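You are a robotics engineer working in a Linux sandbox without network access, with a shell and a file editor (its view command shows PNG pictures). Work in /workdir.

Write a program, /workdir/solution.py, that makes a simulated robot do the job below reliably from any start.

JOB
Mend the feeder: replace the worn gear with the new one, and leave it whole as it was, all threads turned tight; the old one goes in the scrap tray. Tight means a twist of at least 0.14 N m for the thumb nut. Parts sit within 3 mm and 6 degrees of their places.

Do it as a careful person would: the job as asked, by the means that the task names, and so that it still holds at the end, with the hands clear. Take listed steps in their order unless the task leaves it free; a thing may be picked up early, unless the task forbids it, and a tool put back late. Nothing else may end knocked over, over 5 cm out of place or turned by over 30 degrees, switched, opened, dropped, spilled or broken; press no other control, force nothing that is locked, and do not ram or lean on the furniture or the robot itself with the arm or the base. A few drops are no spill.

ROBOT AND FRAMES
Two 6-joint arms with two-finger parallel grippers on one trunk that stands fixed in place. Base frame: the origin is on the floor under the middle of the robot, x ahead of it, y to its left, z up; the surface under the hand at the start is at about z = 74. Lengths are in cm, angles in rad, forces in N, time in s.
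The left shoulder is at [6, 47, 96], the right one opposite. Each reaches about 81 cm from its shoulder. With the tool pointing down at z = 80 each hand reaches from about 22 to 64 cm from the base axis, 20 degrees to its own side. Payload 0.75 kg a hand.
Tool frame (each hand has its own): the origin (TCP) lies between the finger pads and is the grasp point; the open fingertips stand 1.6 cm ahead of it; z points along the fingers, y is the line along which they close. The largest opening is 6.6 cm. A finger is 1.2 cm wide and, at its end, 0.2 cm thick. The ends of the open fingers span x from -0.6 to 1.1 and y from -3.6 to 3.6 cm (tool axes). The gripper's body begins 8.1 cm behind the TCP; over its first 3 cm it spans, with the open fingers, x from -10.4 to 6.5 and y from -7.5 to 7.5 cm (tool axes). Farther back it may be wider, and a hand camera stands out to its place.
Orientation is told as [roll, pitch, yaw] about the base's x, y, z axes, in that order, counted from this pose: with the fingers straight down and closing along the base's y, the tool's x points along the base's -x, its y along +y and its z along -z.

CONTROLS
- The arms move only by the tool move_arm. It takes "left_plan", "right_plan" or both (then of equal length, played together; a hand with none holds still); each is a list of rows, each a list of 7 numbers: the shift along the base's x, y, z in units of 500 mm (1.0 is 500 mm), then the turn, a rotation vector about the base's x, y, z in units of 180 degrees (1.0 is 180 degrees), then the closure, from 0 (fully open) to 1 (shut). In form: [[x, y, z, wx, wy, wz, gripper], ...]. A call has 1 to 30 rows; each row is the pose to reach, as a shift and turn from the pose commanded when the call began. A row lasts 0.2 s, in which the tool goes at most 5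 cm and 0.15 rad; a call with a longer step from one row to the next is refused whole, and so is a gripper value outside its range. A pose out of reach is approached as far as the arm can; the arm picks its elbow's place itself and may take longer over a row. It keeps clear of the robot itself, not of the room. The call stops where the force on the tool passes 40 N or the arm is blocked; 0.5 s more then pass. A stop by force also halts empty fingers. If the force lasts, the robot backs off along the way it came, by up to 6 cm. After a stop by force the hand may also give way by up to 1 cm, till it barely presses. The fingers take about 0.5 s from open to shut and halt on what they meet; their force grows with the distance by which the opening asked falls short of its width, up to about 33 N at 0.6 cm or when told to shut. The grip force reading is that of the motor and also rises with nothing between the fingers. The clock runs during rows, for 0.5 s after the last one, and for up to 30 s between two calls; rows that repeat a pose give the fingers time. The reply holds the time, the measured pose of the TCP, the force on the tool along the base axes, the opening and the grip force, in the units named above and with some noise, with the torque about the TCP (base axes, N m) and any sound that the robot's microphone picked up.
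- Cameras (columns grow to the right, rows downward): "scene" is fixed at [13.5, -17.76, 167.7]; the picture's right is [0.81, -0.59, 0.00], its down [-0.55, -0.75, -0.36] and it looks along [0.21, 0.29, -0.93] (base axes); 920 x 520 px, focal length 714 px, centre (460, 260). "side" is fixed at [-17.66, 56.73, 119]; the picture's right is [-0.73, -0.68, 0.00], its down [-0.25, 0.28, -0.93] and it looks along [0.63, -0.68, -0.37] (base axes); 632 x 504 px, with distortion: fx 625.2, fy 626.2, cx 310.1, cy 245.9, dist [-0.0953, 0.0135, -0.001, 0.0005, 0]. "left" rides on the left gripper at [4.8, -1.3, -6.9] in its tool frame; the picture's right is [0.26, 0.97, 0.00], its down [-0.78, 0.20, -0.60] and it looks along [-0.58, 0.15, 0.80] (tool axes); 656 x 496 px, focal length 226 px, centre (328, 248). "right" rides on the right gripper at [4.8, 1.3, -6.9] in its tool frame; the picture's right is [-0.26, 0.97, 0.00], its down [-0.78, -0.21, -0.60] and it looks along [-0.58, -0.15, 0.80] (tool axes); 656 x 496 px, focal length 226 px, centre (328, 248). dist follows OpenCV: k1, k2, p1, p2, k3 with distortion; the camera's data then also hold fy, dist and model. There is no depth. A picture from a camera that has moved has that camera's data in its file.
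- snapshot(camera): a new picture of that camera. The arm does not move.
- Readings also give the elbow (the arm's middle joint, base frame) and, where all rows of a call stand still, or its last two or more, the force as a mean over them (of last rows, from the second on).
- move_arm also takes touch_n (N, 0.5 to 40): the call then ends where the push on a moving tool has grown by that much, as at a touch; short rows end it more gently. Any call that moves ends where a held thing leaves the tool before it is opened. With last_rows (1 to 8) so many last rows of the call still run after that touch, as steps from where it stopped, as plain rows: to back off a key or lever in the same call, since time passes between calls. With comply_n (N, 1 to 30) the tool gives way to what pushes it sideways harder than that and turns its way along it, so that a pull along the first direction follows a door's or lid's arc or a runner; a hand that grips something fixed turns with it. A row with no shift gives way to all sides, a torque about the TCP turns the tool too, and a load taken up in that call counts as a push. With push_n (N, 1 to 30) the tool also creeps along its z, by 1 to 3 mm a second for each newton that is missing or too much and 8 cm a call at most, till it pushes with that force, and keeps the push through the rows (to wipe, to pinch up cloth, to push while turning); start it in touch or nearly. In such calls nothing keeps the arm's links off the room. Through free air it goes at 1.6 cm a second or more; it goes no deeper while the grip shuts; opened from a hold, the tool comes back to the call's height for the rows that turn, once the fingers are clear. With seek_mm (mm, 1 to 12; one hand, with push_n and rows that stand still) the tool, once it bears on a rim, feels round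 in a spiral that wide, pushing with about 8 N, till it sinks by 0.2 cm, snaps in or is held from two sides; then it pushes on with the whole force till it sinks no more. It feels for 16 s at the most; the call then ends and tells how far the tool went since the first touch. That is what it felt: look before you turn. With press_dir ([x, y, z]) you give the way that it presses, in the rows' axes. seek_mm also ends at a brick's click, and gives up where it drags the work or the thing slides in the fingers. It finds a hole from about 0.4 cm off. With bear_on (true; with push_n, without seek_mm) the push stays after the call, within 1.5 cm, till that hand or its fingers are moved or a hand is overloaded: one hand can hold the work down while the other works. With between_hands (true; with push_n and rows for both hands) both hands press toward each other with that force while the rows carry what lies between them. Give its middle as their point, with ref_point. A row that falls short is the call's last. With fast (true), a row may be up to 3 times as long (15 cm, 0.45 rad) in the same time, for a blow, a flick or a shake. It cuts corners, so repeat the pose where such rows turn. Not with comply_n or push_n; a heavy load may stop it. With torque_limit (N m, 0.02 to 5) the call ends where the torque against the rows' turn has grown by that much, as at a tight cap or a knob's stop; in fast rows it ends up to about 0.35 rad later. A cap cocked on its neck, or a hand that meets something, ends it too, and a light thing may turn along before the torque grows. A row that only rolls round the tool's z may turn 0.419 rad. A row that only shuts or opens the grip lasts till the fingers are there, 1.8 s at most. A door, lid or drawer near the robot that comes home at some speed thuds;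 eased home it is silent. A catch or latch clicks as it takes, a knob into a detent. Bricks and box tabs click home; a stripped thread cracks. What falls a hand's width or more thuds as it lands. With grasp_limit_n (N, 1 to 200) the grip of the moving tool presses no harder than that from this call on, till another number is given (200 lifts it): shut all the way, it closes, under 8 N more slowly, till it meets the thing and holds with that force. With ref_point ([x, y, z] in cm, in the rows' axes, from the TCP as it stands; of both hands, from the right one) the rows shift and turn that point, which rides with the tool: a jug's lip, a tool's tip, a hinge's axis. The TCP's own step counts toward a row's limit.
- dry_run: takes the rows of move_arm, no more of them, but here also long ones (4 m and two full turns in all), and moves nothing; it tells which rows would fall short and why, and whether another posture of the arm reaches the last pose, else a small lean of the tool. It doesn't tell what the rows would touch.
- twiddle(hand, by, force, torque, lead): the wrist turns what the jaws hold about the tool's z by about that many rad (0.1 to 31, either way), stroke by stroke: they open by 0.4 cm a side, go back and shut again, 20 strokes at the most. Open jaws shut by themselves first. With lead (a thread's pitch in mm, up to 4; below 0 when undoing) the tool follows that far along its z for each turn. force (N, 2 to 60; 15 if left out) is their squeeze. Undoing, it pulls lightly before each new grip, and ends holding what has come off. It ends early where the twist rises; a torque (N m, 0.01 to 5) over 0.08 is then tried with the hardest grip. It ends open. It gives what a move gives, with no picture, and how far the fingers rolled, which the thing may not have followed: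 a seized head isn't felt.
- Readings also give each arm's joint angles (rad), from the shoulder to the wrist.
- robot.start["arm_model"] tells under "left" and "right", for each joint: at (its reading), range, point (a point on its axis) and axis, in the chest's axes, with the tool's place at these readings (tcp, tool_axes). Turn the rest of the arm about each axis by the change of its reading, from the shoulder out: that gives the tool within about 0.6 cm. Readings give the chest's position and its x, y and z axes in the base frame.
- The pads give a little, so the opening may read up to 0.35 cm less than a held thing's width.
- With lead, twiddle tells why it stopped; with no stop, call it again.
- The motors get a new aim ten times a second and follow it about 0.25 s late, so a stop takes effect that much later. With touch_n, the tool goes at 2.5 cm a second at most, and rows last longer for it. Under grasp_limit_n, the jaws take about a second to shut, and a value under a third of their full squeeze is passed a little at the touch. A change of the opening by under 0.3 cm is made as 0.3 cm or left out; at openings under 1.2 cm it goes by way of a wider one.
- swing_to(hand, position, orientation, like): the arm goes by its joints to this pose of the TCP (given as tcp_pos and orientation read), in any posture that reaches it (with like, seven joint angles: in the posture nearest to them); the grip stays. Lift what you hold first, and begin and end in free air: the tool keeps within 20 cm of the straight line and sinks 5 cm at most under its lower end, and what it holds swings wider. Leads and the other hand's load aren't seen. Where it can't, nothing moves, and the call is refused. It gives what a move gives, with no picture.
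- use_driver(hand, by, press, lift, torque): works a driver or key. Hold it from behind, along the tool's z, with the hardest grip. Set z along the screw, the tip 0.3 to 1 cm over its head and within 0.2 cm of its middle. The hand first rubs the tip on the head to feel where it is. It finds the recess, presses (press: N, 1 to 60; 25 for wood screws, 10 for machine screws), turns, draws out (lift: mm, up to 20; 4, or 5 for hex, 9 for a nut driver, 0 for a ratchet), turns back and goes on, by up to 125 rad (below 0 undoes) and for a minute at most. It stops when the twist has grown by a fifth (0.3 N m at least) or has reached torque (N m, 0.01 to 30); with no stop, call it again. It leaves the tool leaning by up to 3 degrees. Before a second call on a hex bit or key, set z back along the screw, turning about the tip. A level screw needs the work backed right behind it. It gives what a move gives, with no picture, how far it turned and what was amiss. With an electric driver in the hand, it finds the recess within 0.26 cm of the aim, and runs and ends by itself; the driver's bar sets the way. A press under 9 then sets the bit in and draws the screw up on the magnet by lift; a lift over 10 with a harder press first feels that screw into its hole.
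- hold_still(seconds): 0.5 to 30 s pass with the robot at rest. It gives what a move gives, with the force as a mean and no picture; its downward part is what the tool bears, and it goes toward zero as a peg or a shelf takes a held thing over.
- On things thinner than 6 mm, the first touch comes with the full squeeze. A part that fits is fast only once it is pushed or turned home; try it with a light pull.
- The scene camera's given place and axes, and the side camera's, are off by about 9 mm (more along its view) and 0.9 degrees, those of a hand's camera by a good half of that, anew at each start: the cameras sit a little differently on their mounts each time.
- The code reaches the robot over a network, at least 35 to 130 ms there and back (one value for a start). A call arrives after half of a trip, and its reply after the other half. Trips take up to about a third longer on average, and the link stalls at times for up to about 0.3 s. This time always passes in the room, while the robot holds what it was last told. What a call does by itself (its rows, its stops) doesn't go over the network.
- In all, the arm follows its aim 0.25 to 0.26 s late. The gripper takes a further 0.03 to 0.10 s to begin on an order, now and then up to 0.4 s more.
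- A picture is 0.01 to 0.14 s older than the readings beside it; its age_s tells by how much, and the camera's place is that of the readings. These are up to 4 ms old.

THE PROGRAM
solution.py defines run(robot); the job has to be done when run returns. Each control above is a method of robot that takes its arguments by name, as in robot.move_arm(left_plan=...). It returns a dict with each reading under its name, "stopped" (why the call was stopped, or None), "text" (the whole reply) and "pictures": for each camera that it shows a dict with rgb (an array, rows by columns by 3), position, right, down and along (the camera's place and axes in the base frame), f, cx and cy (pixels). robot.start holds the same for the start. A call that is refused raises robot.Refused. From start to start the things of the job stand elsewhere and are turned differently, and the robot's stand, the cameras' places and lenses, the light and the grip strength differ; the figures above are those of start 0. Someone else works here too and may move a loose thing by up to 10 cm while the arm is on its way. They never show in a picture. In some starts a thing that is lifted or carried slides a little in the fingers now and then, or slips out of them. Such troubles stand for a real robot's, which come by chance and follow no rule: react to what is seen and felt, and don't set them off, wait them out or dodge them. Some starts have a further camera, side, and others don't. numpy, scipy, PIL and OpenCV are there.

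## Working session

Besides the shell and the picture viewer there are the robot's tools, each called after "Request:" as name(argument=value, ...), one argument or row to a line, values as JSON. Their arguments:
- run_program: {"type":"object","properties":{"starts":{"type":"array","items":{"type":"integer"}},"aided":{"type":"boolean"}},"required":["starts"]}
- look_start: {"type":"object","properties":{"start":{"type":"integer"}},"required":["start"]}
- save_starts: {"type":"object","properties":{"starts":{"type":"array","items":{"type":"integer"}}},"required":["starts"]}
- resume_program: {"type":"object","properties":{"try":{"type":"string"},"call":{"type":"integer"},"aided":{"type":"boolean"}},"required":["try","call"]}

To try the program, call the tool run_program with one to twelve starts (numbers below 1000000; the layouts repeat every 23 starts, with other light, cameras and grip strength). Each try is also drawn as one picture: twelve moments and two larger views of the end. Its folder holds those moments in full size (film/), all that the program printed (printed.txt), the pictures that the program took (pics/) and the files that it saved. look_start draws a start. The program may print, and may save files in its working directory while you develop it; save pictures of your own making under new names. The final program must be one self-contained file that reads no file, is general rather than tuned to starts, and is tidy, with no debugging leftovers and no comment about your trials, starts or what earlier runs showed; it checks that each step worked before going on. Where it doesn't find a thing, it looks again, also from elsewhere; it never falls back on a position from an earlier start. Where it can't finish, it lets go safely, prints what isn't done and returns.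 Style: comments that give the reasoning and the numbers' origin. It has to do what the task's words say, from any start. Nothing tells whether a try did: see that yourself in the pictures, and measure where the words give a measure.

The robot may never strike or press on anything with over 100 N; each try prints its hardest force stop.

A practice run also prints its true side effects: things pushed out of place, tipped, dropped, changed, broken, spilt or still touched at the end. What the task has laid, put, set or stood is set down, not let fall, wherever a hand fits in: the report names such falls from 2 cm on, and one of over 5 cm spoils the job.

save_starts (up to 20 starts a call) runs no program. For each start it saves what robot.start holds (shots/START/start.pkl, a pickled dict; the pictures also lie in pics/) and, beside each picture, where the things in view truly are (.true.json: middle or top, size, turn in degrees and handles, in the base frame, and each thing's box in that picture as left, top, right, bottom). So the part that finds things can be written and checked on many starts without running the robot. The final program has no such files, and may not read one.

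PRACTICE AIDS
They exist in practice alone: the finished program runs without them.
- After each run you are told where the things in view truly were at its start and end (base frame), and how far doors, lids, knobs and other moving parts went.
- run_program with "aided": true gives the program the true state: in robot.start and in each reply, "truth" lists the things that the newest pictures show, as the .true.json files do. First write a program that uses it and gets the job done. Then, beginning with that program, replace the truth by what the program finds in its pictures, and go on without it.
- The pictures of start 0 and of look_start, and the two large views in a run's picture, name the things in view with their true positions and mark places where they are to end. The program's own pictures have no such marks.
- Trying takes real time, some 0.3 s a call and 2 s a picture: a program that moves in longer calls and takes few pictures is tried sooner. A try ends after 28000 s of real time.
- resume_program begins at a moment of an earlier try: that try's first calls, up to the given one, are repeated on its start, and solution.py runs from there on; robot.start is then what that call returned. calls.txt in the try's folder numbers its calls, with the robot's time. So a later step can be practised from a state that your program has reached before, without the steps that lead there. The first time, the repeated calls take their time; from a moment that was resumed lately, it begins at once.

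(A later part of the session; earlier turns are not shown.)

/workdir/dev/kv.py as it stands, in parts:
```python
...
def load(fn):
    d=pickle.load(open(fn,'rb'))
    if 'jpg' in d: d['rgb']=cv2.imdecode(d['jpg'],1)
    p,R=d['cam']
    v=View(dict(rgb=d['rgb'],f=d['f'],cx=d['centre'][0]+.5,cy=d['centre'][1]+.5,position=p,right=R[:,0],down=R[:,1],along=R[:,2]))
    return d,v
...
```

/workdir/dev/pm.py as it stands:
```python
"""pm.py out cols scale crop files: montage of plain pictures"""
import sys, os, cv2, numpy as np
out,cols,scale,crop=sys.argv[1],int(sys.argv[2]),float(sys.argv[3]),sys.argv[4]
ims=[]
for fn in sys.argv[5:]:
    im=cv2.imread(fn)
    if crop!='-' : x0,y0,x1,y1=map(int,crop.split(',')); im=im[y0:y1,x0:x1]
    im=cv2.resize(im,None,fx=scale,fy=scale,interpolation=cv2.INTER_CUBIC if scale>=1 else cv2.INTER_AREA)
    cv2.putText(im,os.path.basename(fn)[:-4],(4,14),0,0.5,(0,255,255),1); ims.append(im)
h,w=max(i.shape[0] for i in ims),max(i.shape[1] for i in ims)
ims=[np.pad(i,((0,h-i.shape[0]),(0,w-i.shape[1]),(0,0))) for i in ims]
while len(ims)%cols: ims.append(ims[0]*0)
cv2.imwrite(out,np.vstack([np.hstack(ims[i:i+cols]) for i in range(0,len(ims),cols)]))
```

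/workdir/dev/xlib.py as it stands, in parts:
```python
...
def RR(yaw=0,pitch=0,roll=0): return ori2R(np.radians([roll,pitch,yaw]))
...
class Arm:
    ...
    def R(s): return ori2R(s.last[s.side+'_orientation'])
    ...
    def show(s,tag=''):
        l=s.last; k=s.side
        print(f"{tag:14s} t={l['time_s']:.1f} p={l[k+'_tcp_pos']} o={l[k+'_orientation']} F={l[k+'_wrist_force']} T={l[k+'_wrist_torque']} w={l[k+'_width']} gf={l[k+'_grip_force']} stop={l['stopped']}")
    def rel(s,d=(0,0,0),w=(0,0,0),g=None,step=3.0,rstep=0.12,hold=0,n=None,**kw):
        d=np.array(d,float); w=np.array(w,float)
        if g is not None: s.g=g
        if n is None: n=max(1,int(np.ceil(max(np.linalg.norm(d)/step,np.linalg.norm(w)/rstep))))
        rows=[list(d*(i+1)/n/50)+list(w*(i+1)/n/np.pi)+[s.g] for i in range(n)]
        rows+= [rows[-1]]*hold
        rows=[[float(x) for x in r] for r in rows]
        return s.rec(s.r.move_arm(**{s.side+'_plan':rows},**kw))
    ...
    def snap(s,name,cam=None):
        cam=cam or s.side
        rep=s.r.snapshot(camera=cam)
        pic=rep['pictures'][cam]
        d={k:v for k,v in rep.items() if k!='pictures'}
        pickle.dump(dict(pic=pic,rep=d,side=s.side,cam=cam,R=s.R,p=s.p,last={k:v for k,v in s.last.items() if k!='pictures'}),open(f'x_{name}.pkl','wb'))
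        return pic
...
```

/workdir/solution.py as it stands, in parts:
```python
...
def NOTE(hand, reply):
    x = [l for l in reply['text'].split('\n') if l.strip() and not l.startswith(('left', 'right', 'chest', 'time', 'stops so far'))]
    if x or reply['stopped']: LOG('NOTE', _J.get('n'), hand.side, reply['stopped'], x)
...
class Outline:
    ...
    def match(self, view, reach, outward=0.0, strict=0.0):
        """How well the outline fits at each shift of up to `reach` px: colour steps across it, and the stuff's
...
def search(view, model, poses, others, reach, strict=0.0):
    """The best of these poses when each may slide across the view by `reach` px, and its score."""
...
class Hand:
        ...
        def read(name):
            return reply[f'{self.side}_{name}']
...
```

View /workdir/v/b2055.png

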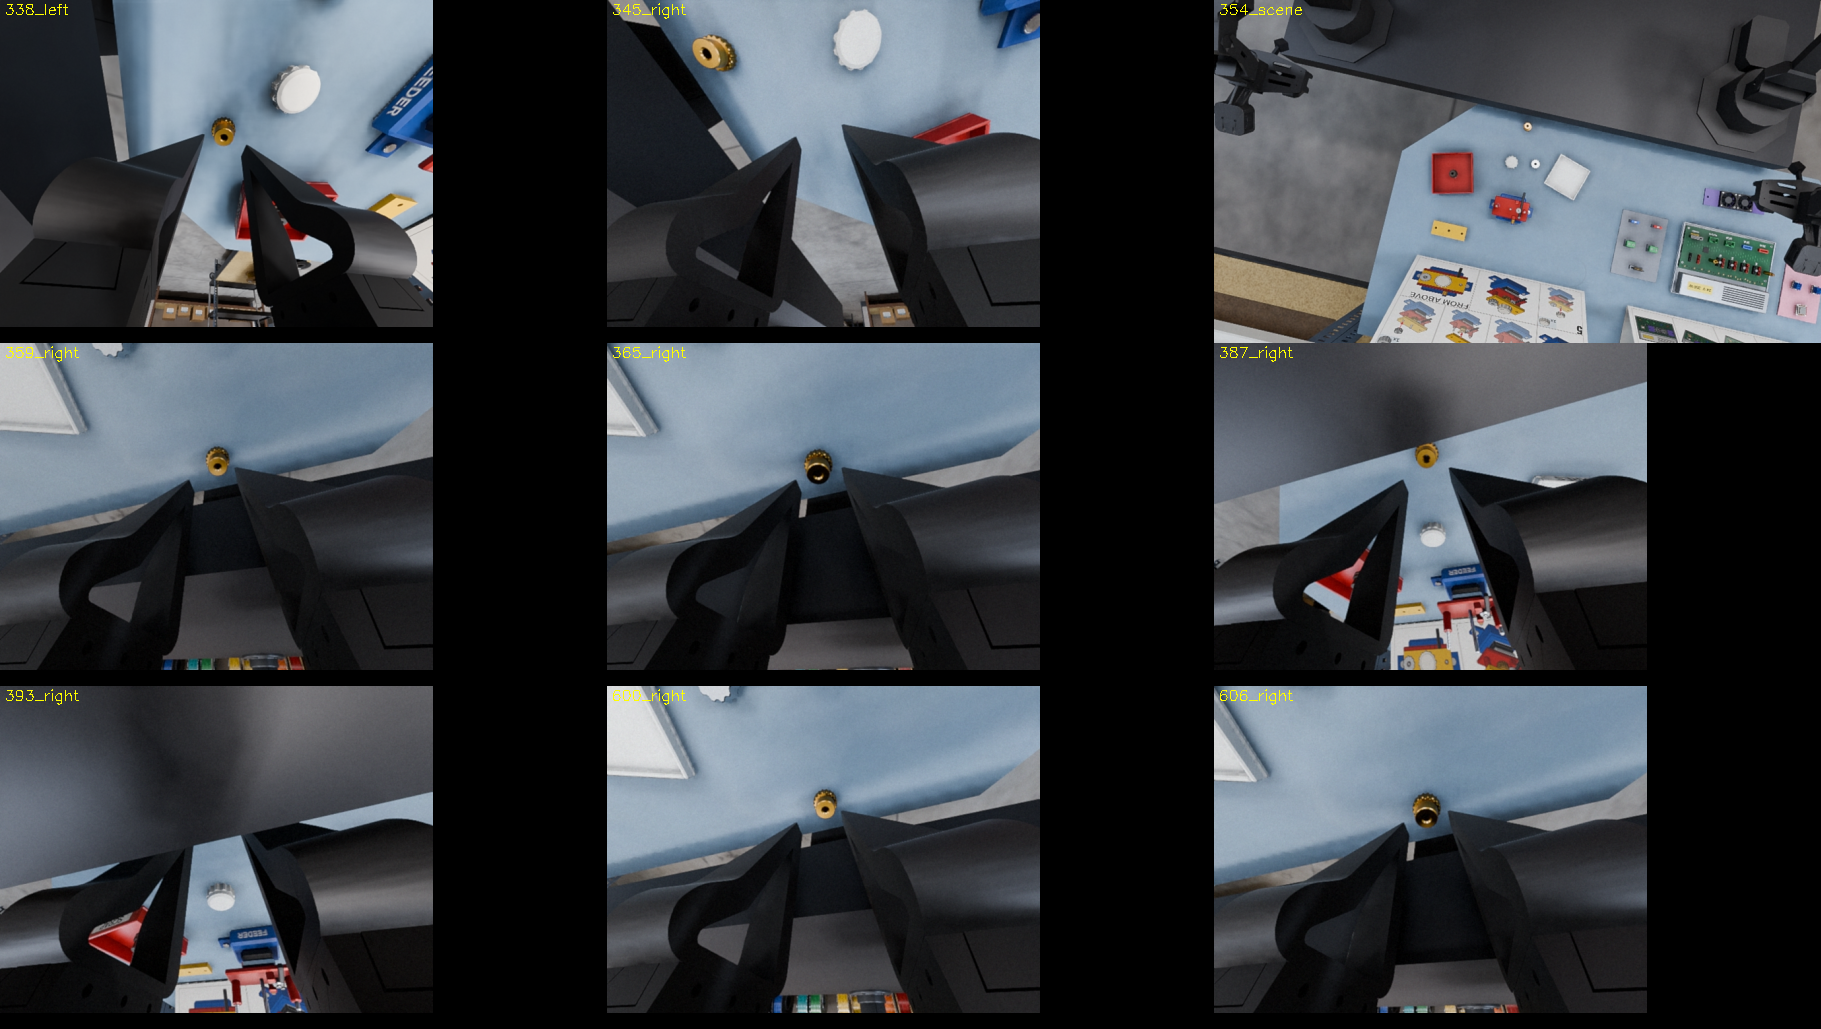

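```bash
cd /workdir; cat dev/x_lean.py; cat dev/xlib.py | head -60; P=runs/046_start2055/pics; for n in 338_left 345_right 359_right 365_right 387_right 393_right 408_right 414_right 456_right 462_right 502_right 508_right 550_right 556_right 600_right 606_right 620_right; do python3 - <<EOF
import json,numpy as np
from scipy.spatial.transform import Rotation as R
j=json.load(open('$P/$n.json')); sg=1 if 'left' in '$n' else -1
axes=np.array([[0.2562,0.9666,0],[-0.7755,0.2055,-0.597],[-0.577,0.153,0.8023]]); axes[[0,1,2],[0,1,1]]*=sg
C=np.array([j['right'],j['down'],j['along']]).T; T=C@axes
p=np.array(j['position'])-T@[4.8,-1.3*sg,-6.9]
print('$n',p.round(1),np.degrees(R.from_matrix(T@np.diag([-1,1,-1])).as_euler('xyz')).round(), j['position'])
EOF
done
```

```text
# dev: lay the nut down leaning, the first time
_laying, _once = Job.laying, []
def _lay_leaning(hand, spot, yaw, lean):
    if hand.held == 'nut' and not _once:
        R = pointing_down(spot, yaw).R @ turn([0, _SIGN * 43 * DEG, 0]) @ hand.grip.R
        return Pose(spot) @ grounded(hand.held, R) @ hand.grip.inv()
    return _laying(hand, spot, yaw, lean)
_SIGN = -1
Job.laying = staticmethod(_lay_leaning)
_let_go = Job.let_go
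def _let(self, hand):
    if hand.held == 'nut':
        _once.append(1)
    return _let_go(self, hand)
Job.let_go = _let
import numpy as np, pickle, time
from scipy.spatial.transform import Rotation as Rot
R0=np.diag([-1.,1,-1])
def ori2R(o): return Rot.from_euler('xyz',o).as_matrix()@R0
def RR(yaw=0,pitch=0,roll=0): return ori2R(np.radians([roll,pitch,yaw]))
LOG=[]
class Arm:
    def __init__(s,robot,side,last=None):
        s.r=robot; s.side=side; s.last=last or robot.start; s.g=0.0
    @property
    def p(s): return np.array(s.last[s.side+'_tcp_pos'],float)
    @property
    def R(s): return ori2R(s.last[s.side+'_orientation'])
    @property
    def F(s): return np.array(s.last[s.side+'_wrist_force'],float)
    @property
    def w(s): return s.last[s.side+'_width']
    def rec(s,rep,tag=''):
        s.last=rep
        d={k:v for k,v in rep.items() if k not in('pictures','arm_model')}
        d['tag']=tag
        LOG.append(d)
        return rep
    def show(s,tag=''):
        l=s.last; k=s.side
        print(f"{tag:14s} t={l['time_s']:.1f} p={l[k+'_tcp_pos']} o={l[k+'_orientation']} F={l[k+'_wrist_force']} T={l[k+'_wrist_torque']} w={l[k+'_width']} gf={l[k+'_grip_force']} stop={l['stopped']}")
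    def rel(s,d=(0,0,0),w=(0,0,0),g=None,step=3.0,rstep=0.12,hold=0,n=None,**kw):
        d=np.array(d,float); w=np.array(w,float)
        if g is not None: s.g=g
        if n is None: n=max(1,int(np.ceil(max(np.linalg.norm(d)/step,np.linalg.norm(w)/rstep))))
        rows=[list(d*(i+1)/n/50)+list(w*(i+1)/n/np.pi)+[s.g] for i in range(n)]
        rows+= [rows[-1]]*hold
        rows=[[float(x) for x in r] for r in rows]
        return s.rec(s.r.move_arm(**{s.side+'_plan':rows},**kw))
    def goto(s,p,R,iters=2,**kw):
        for i in range(iters):
            d=np.array(p)-s.p; w=Rot.from_matrix(R@s.R.T).as_rotvec()
            if i and np.linalg.norm(d)<0.05 and np.linalg.norm(w)<0.005: break
            s.rel(d,w,**kw)
        return s.last
    def snap(s,name,cam=None):
        cam=cam or s.side
        rep=s.r.snapshot(camera=cam)
        pic=rep['pictures'][cam]
        d={k:v for k,v in rep.items() if k!='pictures'}
        pickle.dump(dict(pic=pic,rep=d,side=s.side,cam=cam,R=s.R,p=s.p,last={k:v for k,v in s.last.items() if k!='pictures'}),open(f'x_{name}.pkl','wb'))
        return pic
def save(): pickle.dump(LOG,open('log.pkl','wb'))
def thing(rep,name):
    for t in rep.get('truth',[]):
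        if t['name']==name and 'centre' in t: return t
def fk(m,q):
    R=np.eye(3); t=np.zeros(3); ax=[];pt=[]
    for i,j in enumerate((0,1,3,4,5,6)):
        a=np.array(m['axis'][j]); a/=np.linalg.norm(a); p=np.array(m['point'][j])+[0,0,96]
        ax.append(R@a); pt.append(R@p+t)
        r=Rot.from_rotvec(a*(q[i]-m['at'][j])).as_matrix(); t=t+R@(p-r@p); R=R@r
    p=R@(np.array(m['tcp'])+[0,0,96])+t; ax=np.array(ax)
    return R@Rot.from_matrix(np.array(m['tool_axes']).T).as_matrix(),p,np.r_[np.cross(ax,p-np.array(pt)).T,ax.T]
def qof(rep,side): return np.array(rep[side+'_joint angles'])[[0,1,3,4,5,6]]
338_left [25.7 -6.6 79.6] [  0.   1. -92.] [24.55, -1.83, 86.59]
345_right [26.2 -7.  80.8] [  2.  -1. -90.] [27.21, -2.11, 87.71]
359_right [20.7 -0.5 80.6] [   1.   -1. -180.] [25.63, -1.65, 87.46]
365_right [20.  -0.8 78.3] [   1.   -2. -180.] [25.04, -1.9, 85.09]
387_right [21.2 -0.6 80.9] [-1.  1. -0.] [16.48, 0.78, 87.9]
393_right [20.7 -0.7 78.5] [-1.  2. -0.] [16.09, 0.73, 85.57]
408_right [20.6 -0.4 80.7] [  1.  -2. 180.] [25.63, -1.64, 87.44]
414_right [20.2 -0.6 78.5] [  1.  -2. 180.] [25.29, -1.82, 85.21]
456_right [20.8 -0.4 80.5] [  1.  -2. 179.] [25.82, -1.7, 87.25]
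462_right [20.1 -0.6 78.4] [  1.  -3. 179.] [25.25, -1.92, 85.01]
502_right [20.7 -0.5 80.7] [  1.  -2. 180.] [25.79, -1.69, 87.38]
508_right [20.2 -0.6 78.4] [  1.  -3. 180.] [25.3, -1.86, 85.06]
550_right [20.9 -0.5 80.6] [  1.  -2. 179.] [25.98, -1.78, 87.35]
556_right [20.3 -0.7 78.4] [  1.  -3. 180.] [25.38, -1.89, 85.09]
600_right [20.8 -0.5 80.7] [  1.  -3. 180.] [25.93, -1.72, 87.42]
606_right [20.2 -0.7 78.4] [  1.  -3. 180.] [25.37, -1.94, 85.07]
620_right [41.1 -0.1 88.8] [  3.  -3. -91.] [42.01, 5.04, 95.53]
```

```bash
cd /workdir; cat dev/xlib.py > solution.py; cat >> solution.py <<'EOF'

def run(robot):
    a=Arm(robot,'right'); a.g=0.57
    print(list(robot.start))
    for i in range(8):
        r=a.rel((0,0,-0.3)); a.show('down'); print('   ',[l for l in r['text'].split('\n') if l.strip() and not l.startswith(('left','right','chest','time','stops so far'))], r['right_joint angles'])
    a.snap('low'); a.snap('scene','scene'); a.snap('side','side')
    a.rel((0,0,3))
    for yaw in (180,135,90,45,0,-45,-90,-135):
      for lean in (0,15,30):
        out=[]
        for x in (18,20,22,24,26):
            R=Rot.from_rotvec([0,np.radians(lean),0]).as_matrix()@RR(yaw)
            p=np.array([x,-0.7,75.3])-R@[0,0,1.6]
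            w=Rot.from_matrix(R@a.R.T).as_rotvec()
            up=[*((p+[0,0,10]-a.p)/50),*(w/np.pi),a.g]; row=[*((p-a.p)/50),*(w/np.pi),a.g]
            try: t=robot.dry_run(right_plan=[[float(v) for v in up],[float(v) for v in row]])['text']
            except Exception as e: t=str(e)
            out.append(f'{x}: '+t.replace('\n',' ')[:150])
        print(yaw,lean); print('\n'.join('    '+o for o in out))
EOF
```

```text
(no output)
```

Request:
resume_program(
  try="046_start2055",
  call=375,
  aided=true,
)

```text
start 2055: the program ran to its end; ended at 500 s after 132 calls; force stops 0; side effects: none; picture: runs/048_start2055/film.png
truly, at the start (base frame, cm): new gear middle [30.3, 11.9, 75.4], turned -108.0 degrees; feeder cover middle [41.0, 0.0, 81.6], turned -90.0 degrees; thumb nut middle [41.0, -3.3, 82.7], turned -90.0 degrees; feed wheel middle [41.0, 0.0, 83.2], turned -90.0 degrees; worn gear middle [41.0, 0.0, 80.0], turned -90.0 degrees; scrap tray top [35.7, -16.1, 74.4], turned -76.0 degrees; scrap tray middle [35.7, -16.1, 75.1], turned -76.0 degrees; spares dish middle [30.3, 11.9, 74.6], turned -108.0 degrees; blue fuse middle [37.5, 30.2, 75.8], turned -90.0 degrees; terminal block middle [43.0, 30.2, 75.8], turned -90.0 degrees; red fuse middle [37.5, 35.8, 75.8], turned -90.0 degrees; feeder leaflet middle [66.6, 1.1, 87.3], turned -89.0 degrees; module stand middle [43.0, 33.0, 74.7], turned -90.0 degrees; terminal block middle [43.0, 35.8, 75.8], turned -90.0 degrees; memory card middle [48.5, 33.0, 76.2], turned -90.0 degrees
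truly, at the end (base frame, cm): new gear middle [20.2, -0.5, 75.0], turned -103.0 degrees; feeder cover middle [49.7, -13.8, 74.4], turned -90.0 degrees; thumb nut middle [28.9, 3.5, 74.7], turned 83.0 degrees; feed wheel middle [29.8, -2.4, 74.8], turned -90.0 degrees; worn gear middle [35.8, -15.9, 75.4], turned -90.0 degrees; scrap tray top [35.7, -16.0, 74.4], turned -76.0 degrees; spares dish middle [30.3, 11.9, 74.6], turned -108.0 degrees; scrap tray middle [35.7, -16.0, 75.1], turned -76.0 degrees; fan bridge middle [27.0, 54.0, 74.7], turned -87.0 degrees; red fuse middle [37.5, 35.8, 75.8], turned -90.0 degrees; terminal block middle [43.0, 35.8, 75.8], turned -90.0 degrees; blue fuse middle [37.5, 30.2, 75.8], turned -90.0 degrees; printer controller middle [43.5, 54.0, 76.5], turned -90.0 degrees; terminal block middle [43.0, 30.2, 75.8], turned -90.0 degrees; module stand middle [43.0, 33.0, 74.7], turned -90.0 degrees; memory card middle [48.5, 33.0, 76.2], turned -90.0 degrees
int 6 at its end (1 is at the shoulder); short by 2.6 cm and 0.559 rad; another posture of the arm rea
    22: right hand would fall short: row 1, 2 (row 1: joint 6 at its end (1 is at the shoulder); short by 2.9 cm and 0.576 rad; another posture of the arm rea
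    24: right hand would fall short: row 1, 2 (row 1: joint 6 at its end (1 is at the shoulder); short by 3.2 cm and 0.593 rad; another posture of the arm rea
    26: right hand would fall short: row 1, 2 (row 1: joint 6 at its end (1 is at the shoulder); short by 3.8 cm and 0.611 rad; another posture of the arm rea
-90 30
    18: right hand would fall short: row 1, 2 (row 1: joint 6 at its end (1 is at the shoulder); short by 3.0 cm and 0.663 rad; no clear posture reaches the l
    20: right hand would fall short: row 1, 2 (row 1: joint 6 at its end (1 is at the shoulder); short by 3.1 cm and 0.681 rad; another posture of the arm rea
    22: right hand would fall short: row 1, 2 (row 1: joint 6 at its end (1 is at the shoulder); short by 3.4 cm and 0.698 rad; another posture of the arm rea
    24: right hand would fall short: row 1, 2 (row 1: joint 6 at its end (1 is at the shoulder); short by 3.7 cm and 0.698 rad; another posture of the arm rea
    26: right hand would fall short: row 1, 2 (row 1: joint 6 at its end (1 is at the shoulder); short by 4.4 cm and 0.716 rad; another posture of the arm rea
-135 0
    18: right hand would fall short: row 2 (row 2: the arm would meet the robot's body; short by 6.4 cm and 0.0 rad; no clear posture reaches the last pose fr
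    20: right hand would fall short: row 2 (row 2: the arm would meet the robot's body; short by 4.0 cm and 0.0 rad; no clear posture reaches the last pose fr
    22: every row is in reach
    24: every row is in reach
    26: every row is in reach
-135 15
    18: right hand would fall short: row 2 (row 2: the arm would meet the robot's body; short by 6.1 cm and 0.0 rad; no clear posture reaches the last pose fr
    20: right hand would fall short: row 2 (row 2: the arm would meet the robot's body; short by 0.6 cm and 0.0 rad; no clear posture reaches the last pose fr
    22: every row is in reach
    24: every row is in reach
    26: every row is in reach
-135 30
    18: right hand would fall short: row 2 (row 2: the arm would meet the robot's body; short by 5.9 cm and 0.0 rad; no clear posture reaches the last pose fr
    20: every row is in reach
    22: every row is in reach
    24: every row is in reach
    26: every row is in reach
```

```bash
cd /workdir; cp dev/final_046.py solution.py; head -17 runs/048_start2055/printed.txt | cut -c1-330; python3 - <<'EOF'
import re
t=open('/workdir/runs/048_start2055/printed.txt').read().split('\n')[17:]
for l in t:
    if re.match(r'-?\d+ \d+$',l): print(); print(l.ljust(8),end=' ')
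    elif l.strip():
        x=l.split(':')[0].strip()
        m=re.search(r'short by (\S+) cm',l)
        print(x, 'ok   ' if 'every row' in l else ('J6   ' if 'joint 6' in l else 'body '+(m[1] if m else '?') if 'body' in l else l[20:90]),end=' | ')
EOF
python3 - <<'EOF'
import pickle,cv2,numpy as np
ims=[]
for n in ('low','scene','side'):
    im=np.asarray(pickle.load(open(f'/workdir/runs/048_start2055/x_{n}.pkl','rb'))['pic']['rgb']).astype('u1')[...,::-1]
    ims.append(cv2.resize(im,None,fx=480/im.shape[0],fy=480/im.shape[0])[:480])
cv2.imwrite('/workdir/v/c2055.png',np.hstack(ims))
EOF
```

```text
['stopped', 'text', 'time_s', 'left_tcp_pos', 'left_orientation', 'left_wrist_force', 'left_wrist_torque', 'left_width', 'left_grip_force', 'left_joint angles', 'left_elbow', 'right_tcp_pos', 'right_orientation', 'right_wrist_force', 'right_wrist_torque', 'right_width', 'right_grip_force', 'right_joint angles', 'right_elbow', 'c
down           t=481.6 p=[20.31, -0.63, 78.22] o=[0.014, -0.042, 3.138] F=[0.5, 1.1, 2.5] T=[-0.1, -0.03, 0.03] w=2.88 gf=0.1 stop=None
    [] [1.257, 0.712, 0.0, 1.449, 0.04, 1.009, -1.904]
down           t=482.4 p=[20.3, -0.62, 77.92] o=[0.016, -0.042, 3.138] F=[0.5, 0.6, 2.8] T=[-0.05, -0.03, 0.05] w=2.88 gf=0.1 stop=None
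    [] [1.257, 0.717, 0.0, 1.449, 0.04, 1.004, -1.904]
down           t=483.2 p=[20.29, -0.63, 77.9] o=[0.016, -0.042, 3.138] F=[0.1, -0.1, 1.9] T=[-0.04, -0.01, 0.08] w=2.88 gf=0.1 stop=None
    [] [1.257, 0.717, 0.0, 1.449, 0.04, 1.004, -1.904]
down           t=484.0 p=[20.28, -0.64, 77.89] o=[0.016, -0.042, 3.138] F=[0.9, 0.3, 2.7] T=[-0.11, -0.01, 0.07] w=2.88 gf=0.0 stop=None
    [] [1.257, 0.717, 0.0, 1.449, 0.04, 1.004, -1.904]
down           t=484.8 p=[20.27, -0.65, 77.87] o=[0.016, -0.042, 3.138] F=[-0.8, 0.2, 2.6] T=[-0.05, -0.04, 0.05] w=2.88 gf=0.0 stop=None
    [] [1.257, 0.717, 0.0, 1.449, 0.04, 1.004, -1.904]
down           t=485.6 p=[20.26, -0.69, 77.86] o=[0.018, -0.042, 3.138] F=[0.2, -1.1, 2.6] T=[-0.05, -0.02, 0.04] w=2.88 gf=0.0 stop=None
    [] [1.258, 0.719, 0.0, 1.449, 0.04, 1.004, -1.904]
down           t=486.4 p=[20.26, -0.69, 77.84] o=[0.018, -0.042, 3.138] F=[-1.3, -1.2, 3.0] T=[-0.04, -0.06, 0.06] w=2.88 gf=0.1 stop=None
    [] [1.258, 0.719, 0.0, 1.449, 0.04, 1.004, -1.904]
down           t=487.2 p=[20.25, -0.7, 77.83] o=[0.018, -0.042, 3.138] F=[-1.0, -1.6, 1.8] T=[-0.06, -0.05, 0.05] w=2.88 gf=0.0 stop=None
    [] [1.258, 0.719, 0.0, 1.45, 0.04, 1.004, -1.904]

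180 0    18 body 5.4 | 20 body 0.5 | 22 ok    | 24 ok    | 26 ok    | 
180 15   18 body 3.6 | 20 ok    | 22 ok    | 24 ok    | 26 ok    | 
180 30   18 body 4.7 | 20 ok    | 22 ok    | 24 ok    | 26 ok    | 
135 0    18 body 6.5 | 20 body 4.2 | 22 body 0.9 | 24 ok    | 26 ok    | 
135 15   18 body 6.3 | 20 body 1.7 | 22 ok    | 24 ok    | 26 ok    | 
135 30   18 body 6.1 | 20 ok    | 22 ok    | 24 ok    | 26 ok    | 
90 0     18 body 6.5 | 20 body 4.3 | 22 ok    | 24 ok    | 26 ok    | 
90 15    18 body 6.1 | 20 body 1.5 | 22 ok    | 24 ok    | 26 ok    | 
90 30    18 body 5.7 | 20 ok    | 22 ok    | 24 ok    | 26 ok    | 
45 0     18 body 6.2 | 20 body 4.5 | 22 body 0.8 | 24 ok    | 26 ok    | 
45 15    18 body 4.6 | 20 body 1.7 | 22 ok    | 24 ok    | 26 ok    | 
45 30    18 body 6.0 | 20 ok    | 22 ok    | 24 ok    | 26 ok    | 
0 0      18 body 6.8 | 20 body 0.5 | 22 ok    | 24 ok    | 26 ok    | 
0 15     18 body 6.3 | 20 ok    | 22 ok    | 24 ok    | 26 ok    | 
0 30     18 body 4.6 | 20 ok    | 22 ok    | 24 ok    | 26 ok    | 
-45 0    18 body 6.1 | 20 J6    | 22 J6    | 24 J6    | 26 J6    | 
-45 15   18 body 4.7 | 20 J6    | 22 J6    | 24 J6    | 26 J6    | 
-45 30   18 J6    | 20 J6    | 22 J6    | 24 J6    | 26 J6    | 
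-90 0    18 body 4.2 | 20 J6    | 22 J6    | 24 J6    | 26 J6    | 
-90 15   18 J6    | 20 J6    | 22 J6    | 24 J6    | 26 J6    | 
-90 30   18 J6    | 20 J6    | 22 J6    | 24 J6    | 26 J6    | 
-135 0   18 body 6.4 | 20 body 4.0 | 22 ok    | 24 ok    | 26 ok    | 
-135 15  18 body 6.1 | 20 body 0.6 | 22 ok    | 24 ok    | 26 ok    | 
-135 30  18 body 5.9 | 20 ok    | 22 ok    | 24 ok    | 26 ok    | 
```

View /workdir/v/c2055.png

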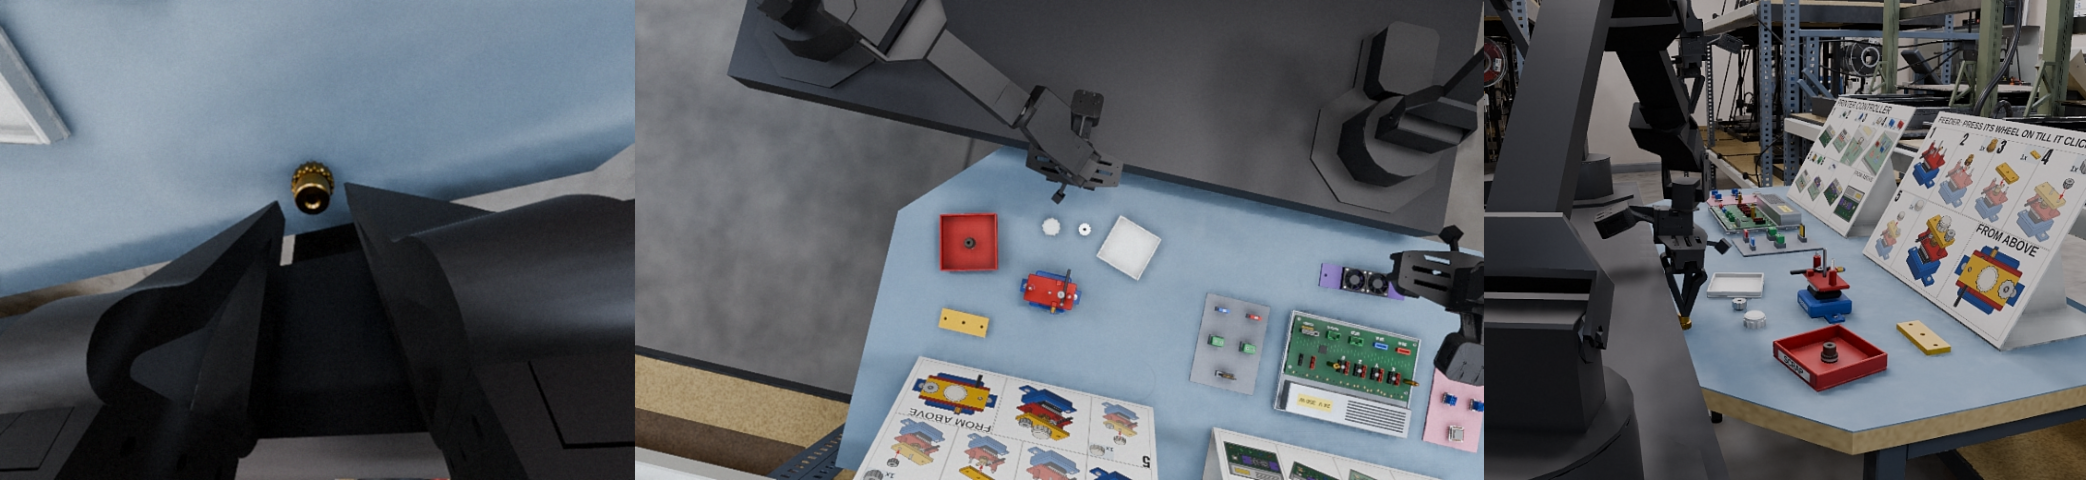

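```bash
cd /workdir; head -1 runs/048_start2055/printed.txt; python3 - <<'EOF'
import pickle,glob,numpy as np
for f in sorted(glob.glob('/workdir/shots/*/start.pkl'),key=lambda s:int(s.split('/')[-2])):
    s=pickle.load(open(f,'rb')); print(f.split('/')[-2], s['chest position'], s['arm_model']['left']['point'][:2], end=' | ')
EOF
P=runs/046_start2049/pics; python3 dev/pm.py v/b2049.png 3 0.66 - $P/156_left.png $P/171_left.png $P/175_left.png $P/389_left.png $P/397_scene.png $P/404_right.png $P/410_right.png $P/473_right.png $P/547_scene.png $P/551_left.png $P/557_left.png $P/584_left.png
```

```text
['stopped', 'text', 'time_s', 'left_tcp_pos', 'left_orientation', 'left_wrist_force', 'left_wrist_torque', 'left_width', 'left_grip_force', 'left_joint angles', 'left_elbow', 'right_tcp_pos', 'right_orientation', 'right_wrist_force', 'right_wrist_torque', 'right_width', 'right_grip_force', 'right_joint angles', 'right_elbow', 'chest position', 'chest axes', 'taken', 'truth', 'pictures', 'arm_model']
0 [0.01, 0.01, 96.0] [[6.0, 47.0, -4.8], [6.0, 47.0, 0.0]] | 1 [0.01, -0.01, 95.98] [[6.0, 47.0, -4.8], [6.0, 47.0, 0.0]] | 2 [-0.01, 0.0, 96.02] [[6.0, 47.0, -4.8], [6.0, 47.0, 0.0]] | 3 [-0.01, -0.0, 96.0] [[6.0, 47.0, -4.81], [6.0, 47.0, 0.0]] | 4 [0.0, 0.01, 95.99] [[6.0, 47.0, -4.81], [6.0, 47.0, 0.0]] | 5 [0.01, -0.0, 95.99] [[6.0, 47.0, -4.81], [6.0, 47.0, 0.0]] | 6 [0.01, 0.01, 96.0] [[6.0, 47.0, -4.81], [6.0, 47.0, 0.0]] | 7 [-0.01, -0.0, 96.01] [[6.0, 47.0, -4.81], [6.0, 47.0, 0.0]] | 8 [0.01, -0.01, 96.0] [[6.0, 47.0, -4.8], [6.0, 47.0, 0.0]] | 9 [0.01, 0.0, 95.97] [[6.0, 47.0, -4.81], [6.0, 47.0, 0.0]] | 10 [-0.02, 0.01, 96.0] [[6.0, 47.0, -4.8], [6.0, 47.0, 0.0]] | 11 [0.0, 0.01, 96.0] [[6.0, 47.0, -4.81], [6.0, 47.0, 0.0]] | 12 [-0.01, -0.0, 95.99] [[6.0, 47.0, -4.81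], [6.0, 47.0, 0.0]] | 13 [0.0, -0.01, 96.0] [[6.0, 47.0, -4.8], [6.0, 47.0, 0.0]] | 14 [0.01, -0.02, 96.01] [[6.0, 47.0, -4.81], [6.0, 47.0, 0.0]] | 15 [0.01, -0.01, 95.99] [[6.0, 47.0, -4.81], [6.0, 47.0, 0.0]] | 16 [0.02, 0.01, 95.99] [[6.0, 47.0, -4.8], [6.0, 47.0, 0.0]] | 17 [-0.02, 0.02, 96.0] [[6.0, 47.0, -4.81], [6.0, 47.0, 0.0]] | 18 [-0.01, -0.01, 95.97] [[6.0, 47.0, -4.81], [6.0, 47.0, 0.0]] | 19 [0.0, 0.0, 96.02] [[6.0, 47.0, -4.8], [6.0, 47.0, 0.0]] | 20 [-0.02, -0.01, 96.0] [[6.0, 47.0, -4.81], [6.0, 47.0, 0.0]] | 21 [-0.03, -0.02, 96.0] [[6.0, 47.0, -4.81], [6.0, 47.0, 0.0]] | 22 [0.01, 0.01, 95.99] [[6.0, 47.0, -4.8], [6.0, 47.0, 0.0]] | 
```

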